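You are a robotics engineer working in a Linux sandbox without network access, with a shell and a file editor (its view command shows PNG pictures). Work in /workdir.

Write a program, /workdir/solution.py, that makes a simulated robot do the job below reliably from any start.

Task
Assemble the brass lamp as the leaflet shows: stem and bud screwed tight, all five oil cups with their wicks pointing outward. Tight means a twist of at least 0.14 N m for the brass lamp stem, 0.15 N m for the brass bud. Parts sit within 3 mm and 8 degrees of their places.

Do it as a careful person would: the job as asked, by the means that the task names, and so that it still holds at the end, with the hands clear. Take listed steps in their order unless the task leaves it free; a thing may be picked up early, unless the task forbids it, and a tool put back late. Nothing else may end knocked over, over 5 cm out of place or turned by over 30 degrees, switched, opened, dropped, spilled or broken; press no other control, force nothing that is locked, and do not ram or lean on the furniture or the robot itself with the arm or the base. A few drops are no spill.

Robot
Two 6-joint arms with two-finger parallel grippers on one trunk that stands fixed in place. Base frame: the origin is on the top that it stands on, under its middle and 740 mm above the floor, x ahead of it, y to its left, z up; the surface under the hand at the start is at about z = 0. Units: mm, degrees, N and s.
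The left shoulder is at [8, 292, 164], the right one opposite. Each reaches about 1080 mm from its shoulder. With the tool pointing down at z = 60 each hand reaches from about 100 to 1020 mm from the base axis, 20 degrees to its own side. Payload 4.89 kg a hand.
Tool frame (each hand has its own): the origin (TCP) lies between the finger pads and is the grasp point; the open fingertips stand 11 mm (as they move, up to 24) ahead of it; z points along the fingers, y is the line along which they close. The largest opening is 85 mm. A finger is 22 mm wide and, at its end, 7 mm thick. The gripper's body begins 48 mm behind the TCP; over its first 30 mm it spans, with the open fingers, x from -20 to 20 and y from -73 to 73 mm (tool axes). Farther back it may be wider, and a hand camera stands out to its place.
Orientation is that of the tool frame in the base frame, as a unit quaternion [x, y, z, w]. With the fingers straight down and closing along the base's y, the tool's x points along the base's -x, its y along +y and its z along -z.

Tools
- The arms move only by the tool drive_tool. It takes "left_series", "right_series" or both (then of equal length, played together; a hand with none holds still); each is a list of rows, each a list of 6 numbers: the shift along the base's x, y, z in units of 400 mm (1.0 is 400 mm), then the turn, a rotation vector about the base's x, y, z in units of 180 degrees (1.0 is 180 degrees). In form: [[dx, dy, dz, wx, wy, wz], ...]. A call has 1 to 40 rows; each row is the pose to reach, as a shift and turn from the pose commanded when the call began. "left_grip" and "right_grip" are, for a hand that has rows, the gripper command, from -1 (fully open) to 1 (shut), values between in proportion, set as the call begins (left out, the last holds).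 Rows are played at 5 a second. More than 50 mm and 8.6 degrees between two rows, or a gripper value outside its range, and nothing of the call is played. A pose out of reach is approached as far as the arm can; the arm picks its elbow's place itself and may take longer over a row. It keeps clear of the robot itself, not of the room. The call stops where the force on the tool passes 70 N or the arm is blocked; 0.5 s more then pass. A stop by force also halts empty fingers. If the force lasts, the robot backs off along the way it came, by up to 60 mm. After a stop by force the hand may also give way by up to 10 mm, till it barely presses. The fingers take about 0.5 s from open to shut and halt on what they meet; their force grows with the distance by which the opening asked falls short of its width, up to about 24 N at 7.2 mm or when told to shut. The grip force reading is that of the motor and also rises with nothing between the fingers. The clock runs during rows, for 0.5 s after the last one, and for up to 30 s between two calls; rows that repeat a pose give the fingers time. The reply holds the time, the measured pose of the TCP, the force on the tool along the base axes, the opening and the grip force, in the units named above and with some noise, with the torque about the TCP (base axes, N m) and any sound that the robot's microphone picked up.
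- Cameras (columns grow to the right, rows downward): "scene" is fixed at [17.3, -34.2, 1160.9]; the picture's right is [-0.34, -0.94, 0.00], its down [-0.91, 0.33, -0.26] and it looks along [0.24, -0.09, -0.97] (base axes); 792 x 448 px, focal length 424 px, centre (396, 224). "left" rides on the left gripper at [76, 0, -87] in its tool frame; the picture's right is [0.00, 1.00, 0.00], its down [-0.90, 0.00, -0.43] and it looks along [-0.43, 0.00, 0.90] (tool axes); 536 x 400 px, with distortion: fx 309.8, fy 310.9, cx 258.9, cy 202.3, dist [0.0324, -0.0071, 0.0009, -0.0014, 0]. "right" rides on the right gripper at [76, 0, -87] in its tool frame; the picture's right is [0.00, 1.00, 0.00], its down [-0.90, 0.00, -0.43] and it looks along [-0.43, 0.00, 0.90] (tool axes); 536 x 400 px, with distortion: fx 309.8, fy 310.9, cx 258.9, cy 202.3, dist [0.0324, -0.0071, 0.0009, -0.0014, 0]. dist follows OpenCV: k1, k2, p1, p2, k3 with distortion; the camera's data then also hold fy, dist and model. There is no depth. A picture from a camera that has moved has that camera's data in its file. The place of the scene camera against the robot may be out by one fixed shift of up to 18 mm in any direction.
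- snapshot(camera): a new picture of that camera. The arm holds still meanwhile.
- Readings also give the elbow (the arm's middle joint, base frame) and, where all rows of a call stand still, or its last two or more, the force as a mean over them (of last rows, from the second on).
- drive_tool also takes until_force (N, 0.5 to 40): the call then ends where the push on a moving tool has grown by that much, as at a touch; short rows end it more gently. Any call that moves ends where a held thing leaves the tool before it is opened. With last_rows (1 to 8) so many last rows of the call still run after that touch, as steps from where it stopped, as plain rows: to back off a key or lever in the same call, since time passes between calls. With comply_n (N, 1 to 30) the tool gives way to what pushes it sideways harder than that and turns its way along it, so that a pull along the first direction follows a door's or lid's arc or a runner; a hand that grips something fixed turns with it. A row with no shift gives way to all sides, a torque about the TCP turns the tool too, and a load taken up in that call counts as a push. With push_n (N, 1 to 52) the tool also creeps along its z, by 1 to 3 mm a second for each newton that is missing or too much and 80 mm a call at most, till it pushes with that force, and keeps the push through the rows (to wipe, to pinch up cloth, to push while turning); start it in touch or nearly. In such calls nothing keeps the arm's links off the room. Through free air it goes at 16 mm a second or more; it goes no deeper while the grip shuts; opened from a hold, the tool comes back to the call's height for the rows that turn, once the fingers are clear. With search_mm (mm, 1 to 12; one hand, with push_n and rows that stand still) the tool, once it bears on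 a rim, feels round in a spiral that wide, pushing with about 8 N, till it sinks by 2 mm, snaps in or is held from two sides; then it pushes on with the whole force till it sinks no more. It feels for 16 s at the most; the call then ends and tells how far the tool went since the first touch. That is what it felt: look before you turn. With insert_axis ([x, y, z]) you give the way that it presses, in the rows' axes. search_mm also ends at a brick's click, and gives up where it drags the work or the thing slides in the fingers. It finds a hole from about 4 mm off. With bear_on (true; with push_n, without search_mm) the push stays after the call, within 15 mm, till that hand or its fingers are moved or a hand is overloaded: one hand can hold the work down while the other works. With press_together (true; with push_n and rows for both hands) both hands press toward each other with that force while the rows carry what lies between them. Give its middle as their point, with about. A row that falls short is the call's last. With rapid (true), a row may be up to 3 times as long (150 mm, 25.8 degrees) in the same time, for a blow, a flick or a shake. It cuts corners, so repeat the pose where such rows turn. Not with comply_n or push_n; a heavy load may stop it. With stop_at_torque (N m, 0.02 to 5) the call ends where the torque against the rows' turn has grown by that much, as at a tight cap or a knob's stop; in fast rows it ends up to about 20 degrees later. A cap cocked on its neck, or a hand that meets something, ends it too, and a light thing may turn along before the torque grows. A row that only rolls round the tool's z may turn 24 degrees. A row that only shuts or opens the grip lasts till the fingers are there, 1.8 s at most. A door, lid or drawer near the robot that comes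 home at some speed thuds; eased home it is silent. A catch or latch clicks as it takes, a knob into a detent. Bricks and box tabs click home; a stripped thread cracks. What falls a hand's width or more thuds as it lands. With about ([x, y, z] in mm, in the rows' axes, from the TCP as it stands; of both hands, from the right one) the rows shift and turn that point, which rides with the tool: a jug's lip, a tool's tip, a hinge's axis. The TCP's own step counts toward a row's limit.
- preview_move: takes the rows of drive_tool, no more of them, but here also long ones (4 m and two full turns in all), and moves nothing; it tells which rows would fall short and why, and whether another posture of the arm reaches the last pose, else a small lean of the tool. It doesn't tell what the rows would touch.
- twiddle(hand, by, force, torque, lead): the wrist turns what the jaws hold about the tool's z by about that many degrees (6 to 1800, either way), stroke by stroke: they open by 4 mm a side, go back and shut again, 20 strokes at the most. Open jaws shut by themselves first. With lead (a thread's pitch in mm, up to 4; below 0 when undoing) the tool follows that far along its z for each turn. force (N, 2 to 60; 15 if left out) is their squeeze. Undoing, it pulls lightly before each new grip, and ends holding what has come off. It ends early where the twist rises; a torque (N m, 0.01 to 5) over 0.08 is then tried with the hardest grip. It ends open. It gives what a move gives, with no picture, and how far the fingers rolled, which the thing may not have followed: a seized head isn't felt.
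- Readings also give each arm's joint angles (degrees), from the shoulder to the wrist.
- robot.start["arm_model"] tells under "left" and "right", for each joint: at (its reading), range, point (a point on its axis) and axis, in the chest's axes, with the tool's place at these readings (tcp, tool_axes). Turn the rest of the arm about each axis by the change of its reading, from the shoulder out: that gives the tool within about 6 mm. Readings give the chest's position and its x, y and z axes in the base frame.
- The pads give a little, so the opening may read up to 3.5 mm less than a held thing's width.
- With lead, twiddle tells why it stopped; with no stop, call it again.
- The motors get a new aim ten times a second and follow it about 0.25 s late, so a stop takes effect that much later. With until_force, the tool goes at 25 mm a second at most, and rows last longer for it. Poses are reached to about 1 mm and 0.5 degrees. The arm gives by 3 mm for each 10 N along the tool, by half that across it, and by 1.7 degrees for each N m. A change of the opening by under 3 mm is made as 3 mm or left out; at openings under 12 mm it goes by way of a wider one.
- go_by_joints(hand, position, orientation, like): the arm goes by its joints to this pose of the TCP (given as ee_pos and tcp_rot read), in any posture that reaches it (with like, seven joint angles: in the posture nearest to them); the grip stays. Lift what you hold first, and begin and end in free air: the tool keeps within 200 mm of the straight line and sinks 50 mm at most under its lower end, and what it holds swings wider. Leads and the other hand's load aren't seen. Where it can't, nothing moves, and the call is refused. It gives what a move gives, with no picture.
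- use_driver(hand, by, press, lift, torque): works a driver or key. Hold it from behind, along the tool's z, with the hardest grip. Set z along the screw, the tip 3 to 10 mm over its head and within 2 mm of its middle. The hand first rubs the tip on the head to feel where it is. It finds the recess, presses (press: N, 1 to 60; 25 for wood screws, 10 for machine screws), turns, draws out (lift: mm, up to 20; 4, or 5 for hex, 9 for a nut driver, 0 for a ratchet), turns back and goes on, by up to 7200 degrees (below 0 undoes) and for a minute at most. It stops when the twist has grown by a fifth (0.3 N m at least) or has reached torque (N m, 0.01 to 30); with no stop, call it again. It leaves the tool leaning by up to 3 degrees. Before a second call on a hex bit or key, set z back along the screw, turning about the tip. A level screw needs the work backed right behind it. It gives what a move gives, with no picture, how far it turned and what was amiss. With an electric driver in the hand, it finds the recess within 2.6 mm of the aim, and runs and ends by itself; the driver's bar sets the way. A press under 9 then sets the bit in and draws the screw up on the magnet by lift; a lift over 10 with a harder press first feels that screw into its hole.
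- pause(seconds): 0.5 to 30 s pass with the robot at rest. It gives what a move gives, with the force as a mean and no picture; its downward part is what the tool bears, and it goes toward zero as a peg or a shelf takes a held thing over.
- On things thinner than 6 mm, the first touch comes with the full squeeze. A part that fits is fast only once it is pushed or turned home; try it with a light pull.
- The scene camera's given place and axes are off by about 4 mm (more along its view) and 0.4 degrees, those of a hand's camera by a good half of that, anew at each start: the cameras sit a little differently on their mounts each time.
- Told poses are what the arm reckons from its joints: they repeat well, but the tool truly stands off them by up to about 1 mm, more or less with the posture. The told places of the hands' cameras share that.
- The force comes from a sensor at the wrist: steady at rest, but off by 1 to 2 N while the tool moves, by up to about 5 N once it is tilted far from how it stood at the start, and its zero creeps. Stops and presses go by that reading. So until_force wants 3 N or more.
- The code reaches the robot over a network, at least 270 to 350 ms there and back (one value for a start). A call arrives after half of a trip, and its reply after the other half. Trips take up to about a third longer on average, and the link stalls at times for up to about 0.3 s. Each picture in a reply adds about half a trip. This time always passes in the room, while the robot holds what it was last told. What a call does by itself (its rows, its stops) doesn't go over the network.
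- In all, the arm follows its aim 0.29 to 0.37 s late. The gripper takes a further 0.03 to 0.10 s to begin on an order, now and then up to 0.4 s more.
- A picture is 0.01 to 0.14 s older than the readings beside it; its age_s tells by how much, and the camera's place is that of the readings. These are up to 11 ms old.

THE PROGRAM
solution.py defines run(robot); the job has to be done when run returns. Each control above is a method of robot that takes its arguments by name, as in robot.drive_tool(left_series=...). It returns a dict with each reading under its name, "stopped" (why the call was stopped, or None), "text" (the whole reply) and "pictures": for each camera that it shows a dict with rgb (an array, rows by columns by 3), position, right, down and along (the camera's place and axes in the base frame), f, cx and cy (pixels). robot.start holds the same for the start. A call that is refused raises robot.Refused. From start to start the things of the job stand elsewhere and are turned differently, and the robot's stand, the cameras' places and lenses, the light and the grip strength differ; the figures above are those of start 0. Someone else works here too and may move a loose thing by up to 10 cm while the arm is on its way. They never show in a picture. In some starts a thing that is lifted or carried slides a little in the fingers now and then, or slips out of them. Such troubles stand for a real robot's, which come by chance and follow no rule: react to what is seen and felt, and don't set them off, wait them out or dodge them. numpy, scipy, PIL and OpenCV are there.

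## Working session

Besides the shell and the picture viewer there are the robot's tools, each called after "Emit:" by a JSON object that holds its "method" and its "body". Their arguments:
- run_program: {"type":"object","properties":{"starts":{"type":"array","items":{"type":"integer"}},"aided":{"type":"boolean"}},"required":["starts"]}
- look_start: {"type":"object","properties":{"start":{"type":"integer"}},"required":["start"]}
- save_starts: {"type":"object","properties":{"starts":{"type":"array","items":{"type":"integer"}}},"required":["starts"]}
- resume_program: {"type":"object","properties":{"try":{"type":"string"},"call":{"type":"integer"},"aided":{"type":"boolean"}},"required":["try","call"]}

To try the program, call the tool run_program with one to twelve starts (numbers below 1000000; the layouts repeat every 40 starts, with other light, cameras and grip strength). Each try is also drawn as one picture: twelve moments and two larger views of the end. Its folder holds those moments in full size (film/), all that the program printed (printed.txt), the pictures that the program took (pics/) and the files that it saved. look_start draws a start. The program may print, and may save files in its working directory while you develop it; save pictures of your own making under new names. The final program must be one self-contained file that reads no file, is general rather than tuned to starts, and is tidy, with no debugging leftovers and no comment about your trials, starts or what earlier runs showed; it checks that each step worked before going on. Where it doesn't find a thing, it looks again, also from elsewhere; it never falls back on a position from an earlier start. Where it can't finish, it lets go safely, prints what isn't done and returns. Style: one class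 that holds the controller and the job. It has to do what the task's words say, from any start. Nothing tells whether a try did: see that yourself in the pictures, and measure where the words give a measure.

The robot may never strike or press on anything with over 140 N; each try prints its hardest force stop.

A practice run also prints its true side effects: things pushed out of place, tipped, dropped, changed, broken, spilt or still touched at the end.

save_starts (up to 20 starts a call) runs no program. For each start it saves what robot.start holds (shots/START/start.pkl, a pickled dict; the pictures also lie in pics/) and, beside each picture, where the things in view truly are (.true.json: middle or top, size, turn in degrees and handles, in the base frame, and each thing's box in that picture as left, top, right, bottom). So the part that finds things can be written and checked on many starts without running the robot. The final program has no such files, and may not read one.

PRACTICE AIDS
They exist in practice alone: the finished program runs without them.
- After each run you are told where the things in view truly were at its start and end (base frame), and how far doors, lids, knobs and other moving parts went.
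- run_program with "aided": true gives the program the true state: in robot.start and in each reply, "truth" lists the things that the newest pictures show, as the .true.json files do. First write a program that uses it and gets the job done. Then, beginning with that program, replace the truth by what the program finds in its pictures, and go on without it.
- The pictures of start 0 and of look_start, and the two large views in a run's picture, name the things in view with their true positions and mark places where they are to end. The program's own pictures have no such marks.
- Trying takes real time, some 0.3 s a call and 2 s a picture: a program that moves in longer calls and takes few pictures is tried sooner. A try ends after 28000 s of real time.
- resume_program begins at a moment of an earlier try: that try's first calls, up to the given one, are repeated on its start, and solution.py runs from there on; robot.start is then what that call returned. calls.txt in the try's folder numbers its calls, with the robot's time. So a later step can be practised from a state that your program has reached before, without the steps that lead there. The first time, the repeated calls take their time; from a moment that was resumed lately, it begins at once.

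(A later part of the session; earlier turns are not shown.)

```bash
cd /workdir && grep -v -E "^ *[0-9.]+ +[0-9.]+ +(     )+" runs/019_start3/trace.txt | cut -c1-200 | head -150
```

```text
   3    0 > survey (72,60)
  11    0  look #0 left pose[261.9 192.4 408.7] tilt 0
  15    1  look #1 left pose[226.6 285.4 409.6] tilt 1
  19    1  look #2 left pose[312.3  -1.5 409.4] tilt 1
  23    1  look #3 left pose[226.1 -53.2 409.2] tilt 1
  26    1  look #4 left pose[ 220.  -263.6  384.6] tilt 13
  34    1  look #5 right pose[ 285.2 -476.9  408.8] tilt 0
  34    3  fit = board[ 329.4 -317.2    0.1] lean 0.1 yaw 0.1 q 0.55 e 335
  34    3  fit = board[313.3 226.6   0. ] lean 0.1 yaw 171.3 q 0.62 e 326
  34    4  fit = leaflet[494.3 -43.3   0.1] lean 0.0 yaw -0.0 q 0.46 e 156
  34    5  find_lamp () = lamp1[280.8 -50.    0.2] lean 0.0 yaw -1.3 q 0.33 e 249 <err [-2.2 -3.   0.2]>
  34    5  > take_stock [6]
  34   10   recognise () = stem[338.  197.2 114.6] lean 159.1 yaw -65.0 q 0.10 e -20 <err [120.   25.2  94.6]>
  34   14   recognise () = bracket[355.6 217.6  21.6] lean 0.1 yaw 27.0 q 0.24 e 94 <err [-2.7 -3.4  1.6] 0>
  34   15   recognise () = bud[366.6 225.4  27.6] lean 35.6 yaw -6.0 q 0.26 e 18 <err [131.6 -55.6   7.6]>
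  34   18   recognise () = cup[352.2 209.1   6. ] lean 36.7 yaw -143.4 q 0.14 e -7 <err [-72.6 355.7   6. ] 5>
  34   20   recognise () = stem[ 182.9 -221.4   86.3] lean 139.9 yaw -28.4 q 0.21 e 17 <err [ -35.1 -393.4   66.3]>
  34   22   recognise () = bracket[ 167.7 -237.8   58.5] lean 85.7 yaw 68.9 q 0.05 e -61 <err [-190.6 -458.8   38.5] -30>
  34   23   recognise () = bud[ 172.4 -274.4   24.8] lean 45.6 yaw 6.6 q 0.29 e 24 <err [ -62.6 -555.4    4.8]>
  34   24   recognise () = cup[ 166.3 -264.7    3. ] lean 4.1 yaw 90.5 q 0.36 e 86 <err [-1.8 -3.2  3. ] -1>
  34   25   recognise () = stem[ 551.1 -331.2   69.1] lean 131.0 yaw 151.7 q 0.14 e -8 <err [ 333.1 -503.2   49.1]>
  34   27   recognise () = bracket[ 578.4 -312.9   65.4] lean 134.2 yaw -172.2 q 0.03 e -74 <err [ 220.  -533.9   45.4] 17>
  34   28   recognise () = bud[ 613.6 -351.5   15.2] lean 56.9 yaw 1.6 q 0.26 e 19 <err [ 378.6 -632.5   -4.8]>
  34   29   recognise () = cup[ 601.3 -347.6   -4.8] lean 0.0 yaw 40.9 q 0.27 e 49 <err [ 3.5 -1.5 -4.8] -4>
  34   31   recognise () = stem[ 413.8 -192.9   77.1] lean 136.4 yaw -15.9 q 0.10 e -28 <err [ 195.8 -364.9   57.1]>
  34   33   recognise () = bracket[ 462.4 -133.    98.9] lean 108.5 yaw 136.1 q 0.00 e -107 <err [ 104.1 -354.    78.9] -35>
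  34   34   recognise () = bud[ 438.6 -141.    20.3] lean 54.8 yaw -18.0 q 0.26 e 20 <err [ 203.6 -422.     0.3]>
  34   35   recognise () = cup[ 425.5 -147.5   -0.7] lean 0.0 yaw -149.9 q 0.27 e 54 <err [ 0.7 -0.9 -0.7] -2>
  34   37   recognise () = stem[ 305.5 -277.9   94. ] lean 149.6 yaw 89.0 q 0.13 e -12 <err [  87.5 -449.9   74. ]>
  34   39   recognise () = bracket[ 323.  -265.2   91.5] lean 107.6 yaw -175.5 q 0.02 e -108 <err [ -35.3 -486.2   71.5] 13>
  34   39   recognise () = bud[ 335.5 -291.7   46.5] lean 169.0 yaw -152.4 q 0.23 e 12 <err [ 100.5 -572.7   26.5]>
  34   41   recognise () = cup[ 328.4 -296.1    8.6] lean 3.8 yaw 177.5 q 0.31 e 70 <err [-1.1 -1.1 -0.4] -3>
  34   42   recognise () = stem[ 124.9 -144.4   95.6] lean 141.2 yaw -107.6 q 0.24 e 24 <err [ -93.1 -316.4   75.6]>
  34   43   recognise () = bracket[  48.7 -180.2   87.4] lean 92.9 yaw 27.8 q 0.03 e -43 <err [-309.6 -401.2   67.4] 1>
  34   43   recognise () = bud[  86.5 -175.    33.8] lean 35.1 yaw -8.3 q 0.31 e 26 <err [-148.5 -456.    13.8]>
  34   44   recognise () = cup[  89.3 -187.6   -8.7] lean 5.0 yaw -50.2 q 0.34 e 87 <err [-3.9 -6.2 -8.7] 2>
  34   46   recognise () = stem[217.2 168.6  20.2] lean 0.4 yaw -1.1 q 0.32 e 87 <err [-0.8 -3.4  0.2]>
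  34   48   recognise () = bracket[211.4 209.6  81.3] lean 95.5 yaw 80.0 q 0.03 e -98 <err [-146.9  -11.4   61.3] -19>
  34   48   recognise () = bud[220.6 161.4  17.6] lean 39.5 yaw 0.1 q 0.22 e 12 <err [ -14.4 -119.6   -2.4]>
  34   50   recognise () = cup[200.  162.6  52.6] lean 121.7 yaw 159.7 q 0.20 e 8 <err [106.7 344.   52.6] -148>
  34   52   recognise () = bracket[246.4 271.4  81.8] lean 105.9 yaw -57.8 q 0.02 e -92 <err [-112.    50.4   61.8] -13>
  34   52   recognise () = bud[234.2 277.9  16.5] lean 1.7 yaw -3.3 q 0.47 e 47 <err [-0.8 -3.1 -3.5]>
  34   54   recognise () = cup[210.9 278.   48.5] lean 106.9 yaw 90.2 q 0.15 e -1 <err [-213.9  424.6   48.5] -122>
  34   56   recognise () = bracket[370.1 202.2  19.6] lean 173.9 yaw -40.9 q 0.03 e -28 <err [ 11.8 -18.8  -0.4] 4>
  34   57   recognise () = cup[408.9 170.   41.1] lean 140.9 yaw -50.3 q 0.06 e -15 <err [-15.9 316.6  41.1] 98>
  34   57  take_stock = None
  34   57 survey = True
  34   57 > calibrate left
  71   58  look #6 left pose[282.7 -50.1 156.3] tilt 2
  75   58  look #7 left pose[281.4 -50.8 155.6] tilt 3
  79   58  look #8 left pose[279.4 -49.8 157.2] tilt 3
  83   58  look #9 left pose[280.  -48.2 156.3] tilt 2
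  83   59  track () = lamp1[282.  -48.4   0.4] lean 0.1 yaw -1.3 q 0.45 e 450 <err [-1.  -1.4  0.4]>
  83   60  fit = lamp1[283.  -47.5   0. ] lean 0.1 yaw 0.0 q 0.46 e 455 <err [ 0.  -0.5  0. ]> mount [1.3 0.1 3. ] [1.  1.9 0.9]
  83   60 calibrate = True
  83   60 > calibrate right
  94   60  look #10 right pose[282.2 -49.5 156.8] tilt 3
  98   60  look #11 right pose[281.8 -47.1 155.9] tilt 3
 102   60  look #12 right pose[283.6 -46.4 156. ] tilt 2
 106   60  look #13 right pose[284.  -48.4 155.8] tilt 3
 106   61  track () = lamp1[283.2 -47.8   0. ] lean 0.1 yaw 0.0 q 0.39 e 354 <err [ 0.2 -0.8  0. ]>
 106   62  fit = lamp1[283.  -47.7  -0. ] lean 0.1 yaw -0.0 q 0.40 e 360 <err [ 0.  -0.7 -0. ]> mount [2.4 0.6 0.1] [3.  0.7 0.2]
 106   62 calibrate = True
 106   62 > mount stem
 106   62  > find stem
 106   62   > examine stem[217.2 168.6  20.2] lean 0.4 yaw -1.1 <err [-0.8 -3.4  0.2]>
 112   62    look #14 right pose[206.6 166.3 185.7] tilt 14
 116   62    look #15 right pose[218.4 156.8 185. ] tilt 15
 116   64    recognise () = stem[218.4 171.6  19.4] lean 0.1 yaw -1.7 q 0.42 e 144 <err [ 0.4 -0.4 -0.6]>
 116   64   examine = stem[218.4 171.6  19.4] lean 0.1 yaw -1.7 <err [ 0.4 -0.4 -0.6]>
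 116   64  find = stem[218.4 171.6  19.4] lean 0.1 yaw -1.7 <err [ 0.4 -0.4 -0.6]>
 116   64  misfit () = socket 0 aside 228.6 above -16.3 turned 0.0
 116   64  > bring stem[218.4 171.6  19.4] lean 0.1 yaw -1.7 <err [ 0.4 -0.4 -0.6]>
 116   64   plan () = plan(right sw0 cost 2 pitch -15 w30 op48 lamp_seats)
 116   64   > pick stem[218.4 171.6  19.4] lean 0.1 yaw -1.7 <err [ 0.4 -0.4 -0.6]>, plan(right sw0 cost 2 pitch -15 w30 op48 lamp_seats)
 116   64    > reach_for stem[218.4 171.6  19.4] lean 0.1 yaw -1.7 <err [ 0.4 -0.4 -0.6]>, plan(right sw0 cost 2 pitch -15 w30 op48 lamp_seats), (2,2,2,1,1,1)
 121   64     look #16 right pose[204.3 149.9 182.2] tilt 15
 121   64     fit = stem[218.5 171.6  19.4] lean 0.2 yaw -1.8 q 0.44 e 156 <err [ 0.5 -0.4 -0.6]>
 129   64    reach_for = True
 131   64    set_jaws (right, 0) = None | [218.3, 170.2, 90.9] F [-0.5, -2.2, -2.0] op 29.6 
 134   64   pick = True
 134   64   look #17 right pose[212.2 162.  147. ] tilt 15
 134   65   track () = stem[16.6 -0.6 69.7] lean 164.9 yaw -119.5 q 0.45 e 120
 134   65   > put_on_lamp plan(right sw0 cost 2 pitch -15 w30 op48 lamp_seats)
 134   65    choose_seat () = pose[283.  -47.7  36. ] tilt 180
 139   65    look #18 right pose[280.8 -48.7 136.3] tilt 15
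 139   65    track () = stem[16.5 -0.9 69.4] lean 165.1 yaw -119.6 q 0.42 e 91
 139   65    track () = lamp1[283.1 -47.3   0.1] lean 0.0 yaw 0.1 q 0.39 e 282 <err [ 0.1 -0.3  0.1]>
 139   65    sight_seat () = pose[281.1 -47.7 107.3] tilt 15
 143   66    look #19 right pose[280.5 -47.3 130.7] tilt 15
 143   66    track () = stem[16.5 -0.9 69.5] lean 165.1 yaw -119.7 q 0.43 e 90
 143   66    track () = lamp1[283.1 -47.3   0.1] lean 0.0 yaw 0.1 q 0.40 e 292 <err [ 0.1 -0.3  0.1]>
 143   66    sight_seat () = pose[281.1 -47.7 107.4] tilt 15
 143   66    > insert right, pose[281.1 -47.7 107.4] tilt 15
 149   66     play (right, [13]) = False | [281.2, -47.9, 112.6] F [-0.5, -1.4, -4.6] op 29.6 es on the row's line, as far along as the tool got
 149   66    insert = True
 150   66    set_jaws (right, 48) = None | [281.3, -47.8, 112.7] F [-0.3, -0.8, -1.7] op 48.0 
 153   66   put_on_lamp = True
 153   66  bring = None
 153   66  > find stem
 153   66   > examine stem[283.1 -47.8  41.2] lean 0.2 yaw -30.3 <err [  1.1  -0.8 -17.8]>
 155   67    look #20 right pose[272.6 -51.  205.5] tilt 15
 159   67    look #21 right pose[279.  -37.4 206.1] tilt 15
 159   67    track () = lamp1[282.9 -47.8   0.1] lean 0.0 yaw 0.1 q 0.35 e 213 <err [ 0.9 -0.8  0.1]>
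 159   68    find_lamp () = lamp1[282.9 -47.8   0.1] lean 0.0 yaw -0.1 q 0.35 e 211 <err [ 0.9 -0.8  0.1]>
 159   69    recognise () = stem[282.9 -47.7  41. ] lean 0.1 yaw -1.2 q 0.31 e 66 <err [ 0.9 -0.7  0. ]>
 159   69   examine = stem[282.9 -47.7  41. ] lean 0.1 yaw -1.2 <err [ 0.9 -0.7  0. ]>
 159   69  find = stem[282.9 -47.7  41. ] lean 0.1 yaw -1.2 <err [ 0.9 -0.7  0. ]>
 159   69  misfit () = socket 0 aside 0.1 above 4.9 turned 0.1
 159   69  > screw stem[282.9 -47.7  41. ] lean 0.1 yaw -1.2 <err [ 0.9 -0.7  0. ]>
 159   69   plan () = plan(right sw0 cost 7 pitch 0 w30 op48 )
 159   69   > reach_for stem[282.9 -47.8  41. ] lean 0.0 yaw 0.0 <err [ 0.9 -0.8  0. ]>, plan(right sw0 cost 7 pitch 0 w30 op48 ), (0.1,0.1,1,0.7,0.7,1)
 166   69    look #22 right pose[283.  -47.5 207.4] tilt 0
 166   69    fit = stem[282.9 -47.9  41. ] lean 0.0 yaw -0.0 q 0.30 e 52 <err [ 0.9 -0.9  0. ]>
 174   69   reach_for = True
 236   69   twiddle (right, 900, 0.2) = False | [282.2, -47.7, 115.3] F [0.0, -0.5, -0.4] op 45.2  fingers rolled: 900.0
 283   69   twiddle (right, 900, 0.2) = True | [282.5, -48.1, 113.1] F [0.6, -0.5, -0.7] op 45.6 he twist at the wrist rose to the torque asked for fingers rolled: 522.0
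 295   69   twiddle (right, 90, 0.3) = True | [282.3, -48.0, 113.3] F [0.1, 0.0, -0.2] op 44.4 he twist at the wrist rose to the torque asked for fingers rolled: 1.0
 296   69   set_jaws (right, 48) = None | [282.3, -48.0, 113.3] F [0.2, 0.0, -0.1] op 48.4 
 299   69  screw = True
 299   69  > find stem
 299   69   > examine stem[282.9 -47.7  41. ] lean 0.1 yaw -1.2 <err [ 0.9 -0.7  0. ]>
 301   70    look #23 right pose[276.3 -56.1 205.5] tilt 14
 305   70    look #24 right pose[289.7 -56.5 205.5] tilt 14
 305   70    track () = lamp1[281.9 -48.8  -0.1] lean 0.0 yaw 0.1 q 0.39 e 266 <err [ 0.9 -0.8 -0.1]>
 305   72    recognise () = stem[282.  -48.6  35.9] lean 0.1 yaw 3.0 q 0.37 e 92 <err [ 1.  -0.6 -0.1]>
 305   72   examine = stem[282.  -48.6  35.9] lean 0.1 yaw 3.0 <err [ 1.  -0.6 -0.1]>
 305   72  find = stem[282.  -48.6  35.9] lean 0.1 yaw 3.0 <err [ 1.  -0.6 -0.1]>
 305   72  misfit () = socket 0 aside 0.2 above -0.0 turned 0.1
 305   72 mount = True
 305   72 > mount bracket
 305   72  > find bracket
 312   72   look #25 right pose[  -4.1 -239.4  221.4] tilt 23
 317   72   look #26 right pose[ 119.7 -206.2  243. ] tilt 7
 325   72   look #27 left pose[162.3 -97.3 221.5] tilt 22
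 325   72   > take_stock [3]
 325   73   take_stock = None
 329   73   look #28 left pose[ 500.2 -222.1  222.2] tilt 23
 333   73   look #29 left pose[ 410.6 -330.6  221.2] tilt 22
 333   73   route (left, pose[409.5 285.9 612.6] tilt 0, 85.2) = None
 333   73   travel (left, pose[409.5 285.9 612.6] tilt 0) = False | [410.7, -330.3, 221.3] F [0.1, 1.4, 0.2] op 85.2 
 337   73   route (left, pose[409.5 285.9 612.6] tilt 0, 85.2) = None
 337   73   travel (left, pose[409.5 285.9 612.6] tilt 0) = False | [399.7, -330.3, 279.0] F [0.1, 1.0, 0.2] op 85.2 
 340   73   route (left, pose[409.5 285.9 612.6] tilt 0, 85.2) = None
 340   73   travel (left, pose[409.5 285.9 612.6] tilt 0) = False | [387.9, -330.5, 337.1] F [0.1, 0.8, 0.1] op 85.2 
 344   73   route (left, pose[ 546.1 -283.6  243. ] tilt 7, 85.2) = None
 344   73   travel (left, pose[ 546.1 -283.6  243. ] tilt 7, 85.0) = False | [377.1, -330.6, 394.3] F [0.1, 1.2, -0.1] op 85.2 
 346   73   look #30 left pose[ 417.3 -368.3  221.5] tilt 23
 346   73   > take_stock [3]
 346   75    recognise () = bracket[ 600.3 -320.2   52.7] lean 138.1 yaw 87.8 q 0.03 e -85 <err [ 242.  -541.2   32.7] -11>
```

```bash
cd /workdir && cat > dev/brief.sh <<'E'
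#!/bin/bash
# brief.sh trace [from] [to]
awk -v a=${2:-0} -v b=${3:-99999} '$1>=a && $1<=b' $1 | grep -v -E "look #|recognise|track \(|find_lamp|> (find|examine|bring|pick|reach_for|insert|put_on|take_stock|screw|mount)|take_stock =|bring =| find =|set_jaws|choose_seat \(\) = pose|sight_seat \(\) = pose|reach_for = True|pick = True|fit =|route \(|put_on_lamp = True" | sed -E 's/ +/ /g' | cut -c1-${W:-150}
E
chmod +x dev/brief.sh; dev/brief.sh runs/019_start3/trace.txt 346 | head -230
```

```text
 355 77 travel (left, pose[409.5 285.9 612.6] tilt 0) = False | [218.1, -452.7, 221.8] F [-0.2, 0.9, -1.6] op 85.2 
 359 77 travel (left, pose[409.5 285.9 612.6] tilt 0) = False | [219.8, -440.3, 279.3] F [-0.2, 0.7, -2.0] op 85.2 
 363 77 travel (left, pose[409.5 285.9 612.6] tilt 0) = False | [221.8, -430.0, 336.8] F [0.3, 0.9, -1.9] op 85.2 
 366 77 travel (left, pose[409.5 285.9 612.6] tilt 0) = False | [224.1, -418.2, 394.7] F [0.1, 0.8, -1.8] op 85.2 
 370 77 travel (left, pose[409.5 285.9 612.6] tilt 0) = False | [225.4, -407.4, 452.8] F [0.0, 0.6, -1.1] op 85.2 
 372 77 play (left, [13]) = False | [225.9, -400.8, 475.7] F [0.0, 0.1, -1.7] op 85.2 
 372 77 travel (left, pose[409.5 285.9 612.6] tilt 0) = False | [225.9, -400.8, 475.7] F [0.0, 0.1, -1.7] op 85.2 
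 373 77 play (left, [13]) = False | [226.0, -399.0, 479.8] F [-0.5, 1.1, -1.8] op 85.2 
 373 77 travel (left, pose[409.5 285.9 612.6] tilt 0) = False | [226.0, -399.0, 479.8] F [-0.5, 1.1, -1.8] op 85.2 
 374 77 play (left, [13]) = False | [226.1, -396.9, 484.7] F [-0.1, 0.6, -2.2] op 85.2 
 374 77 travel (left, pose[409.5 285.9 612.6] tilt 0) = False | [226.1, -396.9, 484.7] F [-0.1, 0.6, -2.2] op 85.2 
 376 77 play (left, [13]) = False | [225.6, -394.6, 488.7] F [-0.3, 1.0, -1.6] op 85.2 
 376 77 travel (left, pose[409.5 285.9 612.6] tilt 0) = False | [225.6, -394.6, 488.7] F [-0.3, 1.0, -1.6] op 85.2 
 377 77 play (left, [13]) = False | [225.3, -392.2, 493.8] F [-0.2, 0.5, -1.8] op 85.2 
 377 77 travel (left, pose[ 254. -465.1 221.7] tilt 22, 85.0) = False | [225.3, -392.2, 493.8] F [-0.2, 0.5, -1.8] op 85.2 
 377 77 travel (left, pose[409.5 285.9 612.6] tilt 0) = False | [225.3, -392.2, 493.8] F [-0.2, 0.5, -1.8] op 85.2 
 379 77 play (left, [13]) = False | [225.7, -389.6, 498.2] F [-0.3, 0.7, -1.3] op 85.2 
 379 77 travel (left, pose[409.5 285.9 612.6] tilt 0) = False | [225.7, -389.6, 498.2] F [-0.3, 0.7, -1.3] op 85.2 
 380 77 play (left, [13]) = False | [226.0, -388.3, 503.0] F [0.1, 0.8, -2.1] op 85.2 
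 380 77 travel (left, pose[409.5 285.9 612.6] tilt 0) = False | [226.0, -388.3, 503.0] F [0.1, 0.8, -2.1] op 85.2 
 381 77 play (left, [13]) = False | [225.3, -385.9, 506.5] F [-0.2, 0.9, -1.6] op 85.2 
 381 77 travel (left, pose[409.5 285.9 612.6] tilt 0) = False | [225.3, -385.9, 506.5] F [-0.2, 0.9, -1.6] op 85.2 
 382 77 play (left, [13]) = False | [225.9, -383.7, 510.6] F [-0.6, 1.0, -1.4] op 85.2 
 382 77 travel (left, pose[409.5 285.9 612.6] tilt 0) = False | [225.9, -383.7, 510.6] F [-0.6, 1.0, -1.4] op 85.2 
 384 77 play (left, [13]) = False | [224.9, -381.9, 514.5] F [0.3, 0.5, -2.0] op 85.2 
 384 77 travel (left, pose[409.5 285.9 612.6] tilt 0) = False | [224.9, -381.9, 514.5] F [0.3, 0.5, -2.0] op 85.2 
 385 77 play (left, [13]) = False | [225.2, -379.5, 518.9] F [-0.2, 1.1, -1.6] op 85.2 
 385 78 travel (left, pose[416. -94.9 221.7] tilt 22, 85.0) = False | [225.2, -379.5, 518.9] F [-0.2, 1.1, -1.6] op 85.2 
 385 78 travel (left, pose[524. 94.9 221.7] tilt 22, 85.0) = False | [225.2, -379.5, 518.9] F [-0.2, 1.1, -1.6] op 85.2 
 385 78 travel (left, pose[367.2 36.7 221.7] tilt 22, 85.0) = False | [225.2, -379.5, 518.9] F [-0.2, 1.1, -1.6] op 85.2 
 385 78 travel (left, pose[409.5 285.9 612.6] tilt 0) = False | [225.2, -379.5, 518.9] F [-0.2, 1.1, -1.6] op 85.2 
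 387 78 play (left, [13]) = False | [225.3, -377.8, 522.7] F [-0.2, 0.8, -1.7] op 85.2 
 387 78 travel (left, pose[409.5 285.9 612.6] tilt 0) = False | [225.3, -377.8, 522.7] F [-0.2, 0.8, -1.7] op 85.2 
 388 78 play (left, [13]) = False | [224.8, -375.3, 526.6] F [-0.1, 0.3, -2.1] op 85.2 
 388 78 travel (left, pose[409.5 285.9 612.6] tilt 0) = False | [224.8, -375.3, 526.6] F [-0.1, 0.3, -2.1] op 85.2 
 389 78 play (left, [13]) = False | [225.1, -374.0, 530.3] F [0.2, 0.5, -2.1] op 85.2 
 389 78 travel (left, pose[ 451.7 -107.6 221.7] tilt 22, 85.0) = False | [225.1, -374.0, 530.3] F [0.2, 0.5, -2.1] op 85.2 
 389 78 travel (left, pose[488.3 107.6 221.7] tilt 22, 85.0) = False | [225.1, -374.0, 530.3] F [0.2, 0.5, -2.1] op 85.2 
 389 78 travel (left, pose[360.8 -0.6 221.7] tilt 22, 85.0) = False | [225.1, -374.0, 530.3] F [0.2, 0.5, -2.1] op 85.2 
 389 78 travel (left, pose[ -9.2 169.4 221.7] tilt 22, 85.0) = False | [225.1, -374.0, 530.3] F [0.2, 0.5, -2.1] op 85.2 
 389 78 travel (left, pose[149.8 188.8 243. ] tilt 7, 85.0) = False | [225.1, -374.0, 530.3] F [0.2, 0.5, -2.1] op 85.2 
 389 78 travel (left, pose[409.5 285.9 612.6] tilt 0) = False | [225.1, -374.0, 530.3] F [0.2, 0.5, -2.1] op 85.2 
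 391 78 play (left, [13]) = False | [224.5, -371.1, 534.7] F [0.2, 0.7, -1.9] op 85.2 
 391 78 travel (left, pose[409.5 285.9 612.6] tilt 0) = False | [224.5, -371.1, 534.7] F [0.2, 0.7, -1.9] op 85.2 
 392 78 play (left, [13]) = False | [224.8, -369.2, 538.7] F [0.0, 1.3, -1.7] op 85.2 
 392 78 travel (left, pose[409.5 285.9 612.6] tilt 0) = False | [224.8, -369.2, 538.7] F [0.0, 1.3, -1.7] op 85.2 
 393 78 play (left, [13]) = False | [224.3, -366.6, 542.6] F [-0.1, 0.8, -1.6] op 85.2 
 393 78 travel (left, pose[ 90.1 222.3 243. ] tilt 7, 85.0) = False | [224.3, -366.6, 542.6] F [-0.1, 0.8, -1.6] op 85.2 
 393 78 travel (left, pose[ 91.4 117.5 243. ] tilt 7, 85.0) = False | [224.3, -366.6, 542.6] F [-0.1, 0.8, -1.6] op 85.2 
 393 78 travel (left, pose[ -9.2 169.4 221.7] tilt 22, 85.0) = False | [224.3, -366.6, 542.6] F [-0.1, 0.8, -1.6] op 85.2 
 393 78 travel (left, pose[149.8 188.8 243. ] tilt 7, 85.0) = False | [224.3, -366.6, 542.6] F [-0.1, 0.8, -1.6] op 85.2 
 393 78 travel (left, pose[539.6 222.6 221.7] tilt 22, 85.0) = False | [224.3, -366.6, 542.6] F [-0.1, 0.8, -1.6] op 85.2 
 393 78 travel (left, pose[538.3 437.6 221.7] tilt 22, 85.0) = False | [224.3, -366.6, 542.6] F [-0.1, 0.8, -1.6] op 85.2 
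 393 78 travel (left, pose[417.6 292.1 221.7] tilt 22, 85.0) = False | [224.3, -366.6, 542.6] F [-0.1, 0.8, -1.6] op 85.2 
 393 78 travel (left, pose[464.9 424.2 221.7] tilt 22, 85.0) = False | [224.3, -366.6, 542.6] F [-0.1, 0.8, -1.6] op 85.2 
 393 78 travel (left, pose[570.3 312.4 243. ] tilt 7, 85.0) = False | [224.3, -366.6, 542.6] F [-0.1, 0.8, -1.6] op 85.2 
 393 78 travel (left, pose[501.7 222.4 221.7] tilt 22, 85.0) = False | [224.3, -366.6, 542.6] F [-0.1, 0.8, -1.6] op 85.2 
 393 78 travel (left, pose[560.4 364.7 243. ] tilt 7, 85.0) = False | [224.3, -366.6, 542.6] F [-0.1, 0.8, -1.6] op 85.2 
 393 78 travel (left, pose[302.8 483.3 221.7] tilt 22, 85.0) = False | [224.3, -366.6, 542.6] F [-0.1, 0.8, -1.6] op 85.2 
 393 78 travel (left, pose[168.8 339.3 310.1] tilt 22, 85.0) = False | [224.3, -366.6, 542.6] F [-0.1, 0.8, -1.6] op 85.2 
 393 78 travel (left, pose[226.1 566.4 243. ] tilt 7, 85.0) = False | [224.3, -366.6, 542.6] F [-0.1, 0.8, -1.6] op 85.2 
 393 78 travel (left, pose[172.8 565.8 243. ] tilt 7, 85.0) = False | [224.3, -366.6, 542.6] F [-0.1, 0.8, -1.6] op 85.2 
 393 78 travel (left, pose[302.8 483.3 221.7] tilt 22, 85.0) = False | [224.3, -366.6, 542.6] F [-0.1, 0.8, -1.6] op 85.2 
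 393 78 travel (left, pose[168.8 339.3 310.1] tilt 22, 85.0) = False | [224.3, -366.6, 542.6] F [-0.1, 0.8, -1.6] op 85.2 
 393 78 travel (left, pose[240.4 554.7 243. ] tilt 7, 85.0) = False | [224.3, -366.6, 542.6] F [-0.1, 0.8, -1.6] op 85.2 
 393 78 travel (left, pose[409.5 285.9 612.6] tilt 0) = False | [224.3, -366.6, 542.6] F [-0.1, 0.8, -1.6] op 85.2 
 395 78 play (left, [13]) = False | [224.6, -364.9, 546.2] F [0.0, 0.5, -1.9] op 85.2 
 395 78 travel (left, pose[409.5 285.9 612.6] tilt 0) = False | [224.6, -364.9, 546.2] F [0.0, 0.5, -1.9] op 85.2 
 396 78 play (left, [13]) = False | [223.4, -363.4, 549.3] F [0.0, 0.3, -1.6] op 85.2 
 396 78 travel (left, pose[409.5 285.9 612.6] tilt 0) = False | [223.4, -363.4, 549.3] F [0.0, 0.3, -1.6] op 85.2 
 397 78 play (left, [13]) = False | [223.9, -360.8, 553.0] F [0.6, 1.0, -1.2] op 85.2 
 397 78 travel (left, pose[409.5 285.9 612.6] tilt 0) = False | [223.9, -360.8, 553.0] F [0.6, 1.0, -1.2] op 85.2 
 399 78 play (left, [13]) = False | [222.9, -359.0, 556.6] F [0.2, 0.3, -2.0] op 85.2 
 399 78 travel (left, pose[409.5 285.9 612.6] tilt 0) = False | [222.9, -359.0, 556.6] F [0.2, 0.3, -2.0] op 85.2 
 400 78 play (left, [13]) = False | [223.5, -357.0, 560.6] F [0.0, 0.9, -1.8] op 85.2 
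 400 78 travel (left, pose[409.5 285.9 612.6] tilt 0) = False | [223.5, -357.0, 560.6] F [0.0, 0.9, -1.8] op 85.2 
 401 78 play (left, [13]) = False | [223.6, -354.5, 564.9] F [-0.4, 1.3, -1.7] op 85.2 
 401 78 travel (left, pose[-186.7 -31.9 252.8] tilt 37, 85.0) = False | [223.6, -354.5, 564.9] F [-0.4, 1.3, -1.7] op 85.2 
 401 78 travel (left, pose[409.5 285.9 612.6] tilt 0) = False | [223.6, -354.5, 564.9] F [-0.4, 1.3, -1.7] op 85.2 
 403 78 play (left, [13]) = False | [223.1, -352.9, 567.9] F [0.0, 1.1, -2.3] op 85.2 
 403 78 travel (left, pose[409.5 285.9 612.6] tilt 0) = False | [223.1, -352.9, 567.9] F [0.0, 1.1, -2.3] op 85.2 
 404 78 play (left, [13]) = False | [223.2, -350.6, 572.0] F [-0.3, 0.6, -1.9] op 85.2 
 404 78 travel (left, pose[409.5 285.9 612.6] tilt 0) = False | [223.2, -350.6, 572.0] F [-0.3, 0.6, -1.9] op 85.2 
 405 78 play (left, [13]) = False | [222.7, -348.1, 576.1] F [0.2, 0.1, -1.8] op 85.2 
 405 78 travel (left, pose[409.5 285.9 612.6] tilt 0) = False | [222.7, -348.1, 576.1] F [0.2, 0.1, -1.8] op 85.2 
 407 78 play (left, [13]) = False | [222.2, -346.6, 579.5] F [-0.2, 0.6, -1.9] op 85.2 
 407 78 travel (left, pose[409.5 285.9 612.6] tilt 0) = False | [222.2, -346.6, 579.5] F [-0.2, 0.6, -1.9] op 85.2 
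 408 78 play (left, [13]) = False | [221.8, -343.8, 583.5] F [0.2, 0.8, -1.4] op 85.2 
 408 78 travel (left, pose[409.5 285.9 612.6] tilt 0) = False | [221.8, -343.8, 583.5] F [0.2, 0.8, -1.4] op 85.2 
 409 78 play (left, [13]) = False | [222.6, -342.0, 586.4] F [-0.2, 1.0, -2.1] op 85.2 
 409 78 travel (left, pose[409.5 285.9 612.6] tilt 0) = False | [222.6, -342.0, 586.4] F [-0.2, 1.0, -2.1] op 85.2 
 411 78 play (left, [13]) = False | [221.8, -339.5, 590.2] F [-0.2, 0.4, -1.8] op 85.2 
 411 78 travel (left, pose[409.5 285.9 612.6] tilt 0) = False | [221.8, -339.5, 590.2] F [-0.2, 0.4, -1.8] op 85.2 
 412 78 play (left, [13]) = False | [221.9, -337.7, 593.9] F [-0.2, 0.5, -1.3] op 85.2 
 412 78 travel (left, pose[409.5 285.9 612.6] tilt 0) = False | [221.9, -337.7, 593.9] F [-0.2, 0.5, -1.3] op 85.2 
 413 78 play (left, [13]) = False | [221.4, -334.8, 597.7] F [-0.2, 1.2, -1.7] op 85.2 
 413 78 travel (left, pose[409.5 285.9 612.6] tilt 0) = False | [221.4, -334.8, 597.7] F [-0.2, 1.2, -1.7] op 85.2 
 415 78 play (left, [13]) = False | [221.8, -333.3, 601.3] F [0.2, 0.9, -1.8] op 85.2 
 415 78 travel (left, pose[409.5 285.9 612.6] tilt 0) = False | [221.8, -333.3, 601.3] F [0.2, 0.9, -1.8] op 85.2 
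 416 78 play (left, [13]) = False | [221.2, -331.0, 604.6] F [0.1, 1.0, -2.2] op 85.2 
 416 78 travel (left, pose[409.5 285.9 612.6] tilt 0) = False | [221.2, -331.0, 604.6] F [0.1, 1.0, -2.2] op 85.2 
 417 78 play (left, [13]) = False | [221.8, -328.7, 608.9] F [-0.1, 0.7, -1.9] op 85.2 
 417 78 travel (left, pose[-169.2 249.4 221.7] tilt 22, 85.0) = False | [221.8, -328.7, 608.9] F [-0.1, 0.7, -1.9] op 85.2 
 417 78 travel (left, pose[-69.9 302.3 243. ] tilt 7, 85.0) = False | [221.8, -328.7, 608.9] F [-0.1, 0.7, -1.9] op 85.2 
 438 79 > survey (60,72)
 470 91 survey = True
 506 92 travel (left, pose[409.5 285.9 612.6] tilt 0) = False | [410.3, -330.9, 221.8] F [0.4, 1.3, 0.2] op 85.2 
 511 92 travel (left, pose[409.5 285.9 612.6] tilt 0) = False | [399.2, -330.8, 279.3] F [0.1, 1.4, -0.3] op 85.2 
 514 92 travel (left, pose[409.5 285.9 612.6] tilt 0) = False | [387.8, -330.9, 337.4] F [0.1, 1.1, 0.3] op 85.2 
 518 92 travel (left, pose[409.5 285.9 612.6] tilt 0) = False | [376.7, -330.3, 394.7] F [0.6, 1.0, -0.3] op 85.2 
 520 92 play (left, [13]) = False | [370.1, -328.8, 427.9] F [0.4, 0.7, -0.5] op 85.2 
 520 92 travel (left, pose[409.5 285.9 612.6] tilt 0) = False | [370.1, -328.8, 427.9] F [0.4, 0.7, -0.5] op 85.2 
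 522 92 play (left, [13]) = False | [368.1, -327.9, 431.7] F [-0.2, 1.4, 0.4] op 85.2 
 522 92 travel (left, pose[409.5 285.9 612.6] tilt 0) = False | [368.1, -327.9, 431.7] F [-0.2, 1.4, 0.4] op 85.2 
 523 92 play (left, [13]) = False | [367.5, -326.4, 435.7] F [-0.1, 1.3, -0.3] op 85.2 
 523 92 travel (left, pose[ 417.6 -367.9 221.7] tilt 22, 85.0) = False | [367.5, -326.4, 435.7] F [-0.1, 1.3, -0.3] op 85.2 
 523 93 travel (left, pose[409.5 285.9 612.6] tilt 0) = False | [367.5, -326.4, 435.7] F [-0.1, 1.3, -0.3] op 85.2 
 524 93 play (left, [13]) = False | [366.1, -325.4, 439.6] F [-0.3, 0.8, -0.4] op 85.2 
 524 93 travel (left, pose[409.5 285.9 612.6] tilt 0) = False | [366.1, -325.4, 439.6] F [-0.3, 0.8, -0.4] op 85.2 
 525 93 play (left, [13]) = False | [364.9, -324.3, 443.3] F [-0.3, 0.2, 0.2] op 85.2 
 525 93 travel (left, pose[409.5 285.9 612.6] tilt 0) = False | [364.9, -324.3, 443.3] F [-0.3, 0.2, 0.2] op 85.2 
 527 93 play (left, [13]) = False | [363.5, -323.4, 447.3] F [-0.1, 1.2, -0.2] op 85.2 
 527 93 travel (left, pose[ 538.3 -222.4 221.7] tilt 22, 85.0) = False | [363.5, -323.4, 447.3] F [-0.1, 1.2, -0.2] op 85.2 
 527 93 travel (left, pose[ 218.3 -452.4 221.7] tilt 22, 85.0) = False | [363.5, -323.4, 447.3] F [-0.1, 1.2, -0.2] op 85.2 
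 527 93 travel (left, pose[409.5 285.9 612.6] tilt 0) = False | [363.5, -323.4, 447.3] F [-0.1, 1.2, -0.2] op 85.2 
 528 93 play (left, [13]) = False | [362.5, -322.0, 451.0] F [-0.5, 1.0, -0.4] op 85.2 
 528 93 travel (left, pose[409.5 285.9 612.6] tilt 0) = False | [362.5, -322.0, 451.0] F [-0.5, 1.0, -0.4] op 85.2 
 530 93 play (left, [13]) = False | [360.3, -320.8, 455.0] F [0.1, 1.0, -0.4] op 85.2 
 530 93 travel (left, pose[409.5 285.9 612.6] tilt 0) = False | [360.3, -320.8, 455.0] F [0.1, 1.0, -0.4] op 85.2 
 531 93 play (left, [13]) = False | [359.5, -319.5, 459.0] F [-0.1, 0.5, 0.0] op 85.2 
 531 93 travel (left, pose[409.5 285.9 612.6] tilt 0) = False | [359.5, -319.5, 459.0] F [-0.1, 0.5, 0.0] op 85.2 
 532 93 play (left, [13]) = False | [358.1, -318.1, 463.0] F [0.1, 0.8, -0.1] op 85.2 
 532 93 travel (left, pose[409.5 285.9 612.6] tilt 0) = False | [358.1, -318.1, 463.0] F [0.1, 0.8, -0.1] op 85.2 
 533 93 play (left, [13]) = False | [357.4, -316.8, 466.4] F [0.6, 1.1, -0.1] op 85.2 
 533 93 travel (left, pose[409.5 285.9 612.6] tilt 0) = False | [357.4, -316.8, 466.4] F [0.6, 1.1, -0.1] op 85.2 
 535 93 play (left, [13]) = False | [355.3, -315.9, 470.5] F [-0.1, 1.1, -0.2] op 85.2 
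 535 93 travel (left, pose[409.5 285.9 612.6] tilt 0) = False | [355.3, -315.9, 470.5] F [-0.1, 1.1, -0.2] op 85.2 
 536 93 play (left, [13]) = False | [354.6, -314.3, 474.7] F [0.4, 1.0, -0.4] op 85.2 
 536 93 travel (left, pose[409.5 285.9 612.6] tilt 0) = False | [354.6, -314.3, 474.7] F [0.4, 1.0, -0.4] op 85.2 
 537 93 play (left, [13]) = False | [352.9, -313.3, 478.6] F [0.2, 0.4, -0.3] op 85.2 
 537 93 travel (left, pose[409.5 285.9 612.6] tilt 0) = False | [352.9, -313.3, 478.6] F [0.2, 0.4, -0.3] op 85.2 
 539 93 play (left, [13]) = False | [351.6, -311.7, 482.4] F [-0.2, 1.1, -0.5] op 85.2 
 539 93 travel (left, pose[ 218.3 -452.4 221.7] tilt 22, 85.0) = False | [351.6, -311.7, 482.4] F [-0.2, 1.1, -0.5] op 85.2 
 539 93 travel (left, pose[409.5 285.9 612.6] tilt 0) = False | [351.6, -311.7, 482.4] F [-0.2, 1.1, -0.5] op 85.2 
 540 93 play (left, [13]) = False | [350.7, -310.6, 486.6] F [0.3, 0.8, -0.7] op 85.2 
 540 93 travel (left, pose[409.5 285.9 612.6] tilt 0) = False | [350.7, -310.6, 486.6] F [0.3, 0.8, -0.7] op 85.2 
 541 93 play (left, [13]) = False | [349.0, -308.7, 489.5] F [-0.3, 0.7, -0.3] op 85.2 
 541 93 travel (left, pose[409.5 285.9 612.6] tilt 0) = False | [349.0, -308.7, 489.5] F [-0.3, 0.7, -0.3] op 85.2 
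 543 93 play (left, [13]) = False | [347.8, -307.9, 493.4] F [-0.3, 1.3, -0.7] op 85.2 
 543 93 travel (left, pose[409.5 285.9 612.6] tilt 0) = False | [347.8, -307.9, 493.4] F [-0.3, 1.3, -0.7] op 85.2 
 544 93 play (left, [13]) = False | [346.9, -306.1, 497.2] F [-0.1, 0.8, -0.9] op 85.2 
 544 93 travel (left, pose[409.5 285.9 612.6] tilt 0) = False | [346.9, -306.1, 497.2] F [-0.1, 0.8, -0.9] op 85.2 
 545 93 play (left, [13]) = False | [345.3, -305.4, 501.7] F [-0.3, 0.9, -0.4] op 85.2 
 545 93 travel (left, pose[409.5 285.9 612.6] tilt 0) = False | [345.3, -305.4, 501.7] F [-0.3, 0.9, -0.4] op 85.2 
 546 93 play (left, [13]) = False | [344.2, -304.0, 505.1] F [-0.7, 0.8, -1.1] op 85.2 
 546 93 travel (left, pose[386.8 -70.7 221.7] tilt 22, 85.0) = False | [344.2, -304.0, 505.1] F [-0.7, 0.8, -1.1] op 85.2 
 546 93 travel (left, pose[414.9 94.2 221.7] tilt 22, 85.0) = False | [344.2, -304.0, 505.1] F [-0.7, 0.8, -1.1] op 85.2 
 546 93 travel (left, pose[510.4 34.7 243. ] tilt 7, 85.0) = False | [344.2, -304.0, 505.1] F [-0.7, 0.8, -1.1] op 85.2 
 546 93 travel (left, pose[409.5 285.9 612.6] tilt 0) = False | [344.2, -304.0, 505.1] F [-0.7, 0.8, -1.1] op 85.2 
 548 93 play (left, [13]) = False | [342.4, -302.4, 509.0] F [0.2, 1.0, 0.3] op 85.2 
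 548 93 travel (left, pose[409.5 285.9 612.6] tilt 0) = False | [342.4, -302.4, 509.0] F [0.2, 1.0, 0.3] op 85.2 
 549 93 play (left, [13]) = False | [341.2, -300.9, 512.9] F [-0.7, 0.5, -0.7] op 85.2 
 549 93 travel (left, pose[409.5 285.9 612.6] tilt 0) = False | [341.2, -300.9, 512.9] F [-0.7, 0.5, -0.7] op 85.2 
 550 93 play (left, [13]) = False | [340.2, -299.5, 516.8] F [-0.7, 1.2, -0.5] op 85.2 
 617 109 examine = bracket[358.1 221. 19.9] lean 0.1 yaw 27.3 <err [-0.2 0. -0.1] 0>
 617 109 misfit () = socket 0 aside 280.5 above -100.1 turned 0.0
 617 109 plan () = plan(left sw0 cost 0 pitch 0 w30 op48 lamp_seats)
 654 112 play (left, [30]) = False | [281.4, -47.9, 158.8] F [0.1, 1.0, -2.6] op 29.6 es on the row's line, as far along as the tool got
 654 112 insert = True
 664 116 examine = bracket[281.7 -47.7 121.1] lean 0.1 yaw 35.8 <err [-0.2 0.4 0.1] -0>
 664 116 misfit () = socket 0 aside 0.5 above 0.4 turned 0.1
 664 116 mount = True
 679 118 examine = bud[235.6 280.7 19.7] lean 0.0 yaw 4.9 <err [ 0.6 -0.3 -0.3]>
 679 118 misfit () = socket 0 aside 332.4 above -127.0 turned 0.0
 679 118 plan () = plan(left sw0 cost 2 pitch 15 w26 op44 lamp_seats)
 715 122 play (left, [13]) = False | [283.9, -55.7, 184.6] F [0.9, 1.6, 1.5] op 24.8 es on the row's line, as far along as the tool got
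 718 122 play (left, [11]) = False | [284.2, -55.9, 184.7] F [0.4, 2.0, 2.0] op 24.8 es on the row's line, as far along as the tool got
 722 122 play (left, [11]) = False | [283.8, -55.8, 184.5] F [0.8, 1.6, 2.7] op 24.8 es on the row's line, as far along as the tool got
 725 122 play (left, [11]) = False | [283.6, -55.7, 184.5] F [1.0, 0.6, 0.5] op 24.8 es on the row's line, as far along as the tool got
 728 122 play (left, [12]) = False | [283.8, -56.1, 184.6] F [1.9, 4.0, -0.5] op 24.8 es on the row's line, as far along as the tool got
 731 122 play (left, [11]) = False | [283.1, -55.9, 187.3] F [0.9, 0.1, -0.3] op 24.8 es on the row's line, as far along as the tool got
 735 122 play (left, [13]) = False | [283.7, -56.2, 184.9] F [0.0, 3.6, -1.0] op 24.8 es on the row's line, as far along as the tool got
 738 122 play (left, [12]) = False | [286.1, -56.0, 188.0] F [0.8, 0.4, 1.2] op 24.8 es on the row's line, as far along as the tool got
 741 122 play (left, [14]) = False | [285.4, -53.5, 188.4] F [0.5, 0.4, 1.1] op 24.8 es on the row's line, as far along as the tool got
 744 122 play (left, [14]) = False | [282.5, -54.7, 188.4] F [0.3, 0.6, 1.8] op 24.8 es on the row's line, as far along as the tool got
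 748 122 play (left, [14]) = False | [281.6, -54.0, 188.2] F [0.6, 0.3, 1.5] op 24.8 es on the row's line, as far along as the tool got
 751 122 play (left, [14]) = False | [281.8, -57.3, 187.9] F [0.6, 0.2, 1.5] op 24.8 es on the row's line, as far along as the tool got
 755 122 play (left, [13]) = False | [282.3, -58.3, 187.5] F [0.6, 0.3, 1.7] op 24.8 es on the row's line, as far along as the tool got
 758 122 play (left, [13]) = False | [283.7, -57.7, 185.8] F [1.4, 1.8, -0.4] op 24.8 es on the row's line, as far along as the tool got
 762 122 play (left, [12]) = False | [285.4, -59.0, 187.2] F [-0.2, 0.4, 1.3] op 24.8 es on the row's line, as far along as the tool got
 765 122 play (left, [13]) = False | [286.3, -56.1, 187.7] F [0.5, 0.6, 1.2] op 24.8 es on the row's line, as far along as the tool got
 765 122 insert = False
 779 125 play (left, [13]) = False | [283.1, -54.4, 184.2] F [0.7, 0.3, 1.5] op 24.8 es on the row's line, as far along as the tool got
 782 125 play (left, [12]) = False | [283.4, -53.1, 188.5] F [1.0, 0.3, 0.9] op 24.8 es on the row's line, as far along as the tool got
 785 125 play (left, [14]) = False | [282.0, -53.2, 188.3] F [0.7, 0.5, 1.1] op 24.8 es on the row's line, as far along as the tool got
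 788 125 play (left, [15]) = False | [283.3, -52.6, 188.4] F [0.6, 0.5, 1.0] op 24.8 es on the row's line, as far along as the tool got
 792 125 play (left, [14]) = False | [282.7, -54.5, 184.2] F [1.0, 0.9, 1.4] op 24.8 es on the row's line, as far along as the tool got
 795 125 play (left, [12]) = False | [281.0, -53.3, 188.4] F [0.4, 0.2, 1.5] op 24.8 es on the row's line, as far along as the tool got
 799 125 play (left, [15]) = False | [283.6, -54.6, 187.3] F [0.4, 0.4, 0.0] op 24.8 es on the row's line, as far along as the tool got
 802 125 play (left, [14]) = False | [284.9, -52.1, 188.7] F [1.0, 0.9, 0.9] op 24.8 es on the row's line, as far along as the tool got
 805 125 play (left, [15]) = False | [283.5, -51.3, 188.7] F [0.4, 0.7, 1.3] op 24.8 es on the row's line, as far along as the tool got
 809 125 play (left, [15]) = False | [282.1, -51.7, 188.5] F [0.4, 0.3, 1.0] op 24.8 es on the row's line, as far along as the tool got
 812 125 play (left, [14]) = False | [280.6, -51.9, 188.6] F [0.3, 0.6, 0.8] op 24.8 es on the row's line, as far along as the tool got
 815 125 play (left, [15]) = False | [280.5, -54.1, 188.2] F [0.8, 0.8, 0.7] op 24.8 es on the row's line, as far along as the tool got
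 819 125 play (left, [14]) = False | [281.2, -55.6, 188.0] F [0.6, 0.8, 0.9] op 24.8 es on the row's line, as far along as the tool got
 822 125 play (left, [14]) = False | [282.7, -56.4, 187.1] F [0.4, 1.4, 1.3] op 24.8 es on the row's line, as far along as the tool got
 826 125 play (left, [14]) = False | [283.6, -55.4, 187.4] F [0.5, 0.7, -0.4] op 24.8 es on the row's line, as far along as the tool got
 829 125 play (left, [14]) = False | [285.3, -54.4, 188.2] F [0.7, 0.9, 1.2] op 24.8 es on the row's line, as far along as the tool got
 829 125 insert = False
 843 128 play (left, [13]) = False | [283.3, -55.3, 181.4] F [3.0, 3.9, 3.2] op 24.8 es on the row's line, as far along as the tool got
 843 128 insert = False
 857 130 play (left, [13]) = False | [282.3, -53.6, 187.0] F [-0.2, -0.5, -1.9] op 24.8 es on the row's line, as far along as the tool got
 860 130 play (left, [14]) = False | [283.5, -52.6, 188.4] F [0.2, 0.5, 1.6] op 24.8 es on the row's line, as far along as the tool got
 864 130 play (left, [14]) = False | [282.3, -52.9, 183.8] F [4.4, 3.6, 0.2] op 25.2 es on the row's line, as far along as the tool got
 864 130 insert = True
 876 132 examine = bud[282. -49.2 151.4] lean 0.0 yaw 4.6 <err [ 1. -0.2 -0.6]>
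 876 132 misfit () = socket 0 aside 0.3 above 4.4 turned 0.1
 876 132 plan () = plan(left sw0 cost 0 pitch 0 w26 op44 )
 948 133 twiddle (left, 900, 0.2) = False | [281.5, -49.3, 182.1] F [-0.3, 0.8, -0.9] op 38.4 fingers rolled: 900.0
 994 133 twiddle (left, 900, 0.2) = True | [281.3, -49.2, 180.5] F [-0.5, 0.7, -0.4] op 38.4 he twist at the wrist rose to the torque asked for finger
1006 133 twiddle (left, 90, 0.3) = True | [281.4, -49.5, 180.3] F [-0.6, 0.8, -1.4] op 38.4 he twist at the wrist rose to the torque asked for fingers
1010 133 screw = True
1016 135 examine = bud[281.9 -48.7 147.6] lean 0.0 yaw -0.8 <err [0.9 0.3 0.6]>
1016 135 misfit () = socket 0 aside 0.8 above 0.4 turned 0.1
1016 135 mount = True
1027 137 examine = cup[ 425.8 -146.6 0.3] lean 0.0 yaw -148.0 <err [ 1. -0. 0.3] 0>
1027 137 misfit () = socket 4 aside 106.1 above -129.8 turned 110.7
1027 137 plan () = plan(left sw0 cost 2 pitch 0 w42 op58 lamp_seats)
1062 139 play (left, [14]) = False | [213.9, -48.2, 163.9] F [-0.1, 0.6, 0.3] op 41.6 es on the row's line, as far along as the tool got
1062 139 insert = True
```

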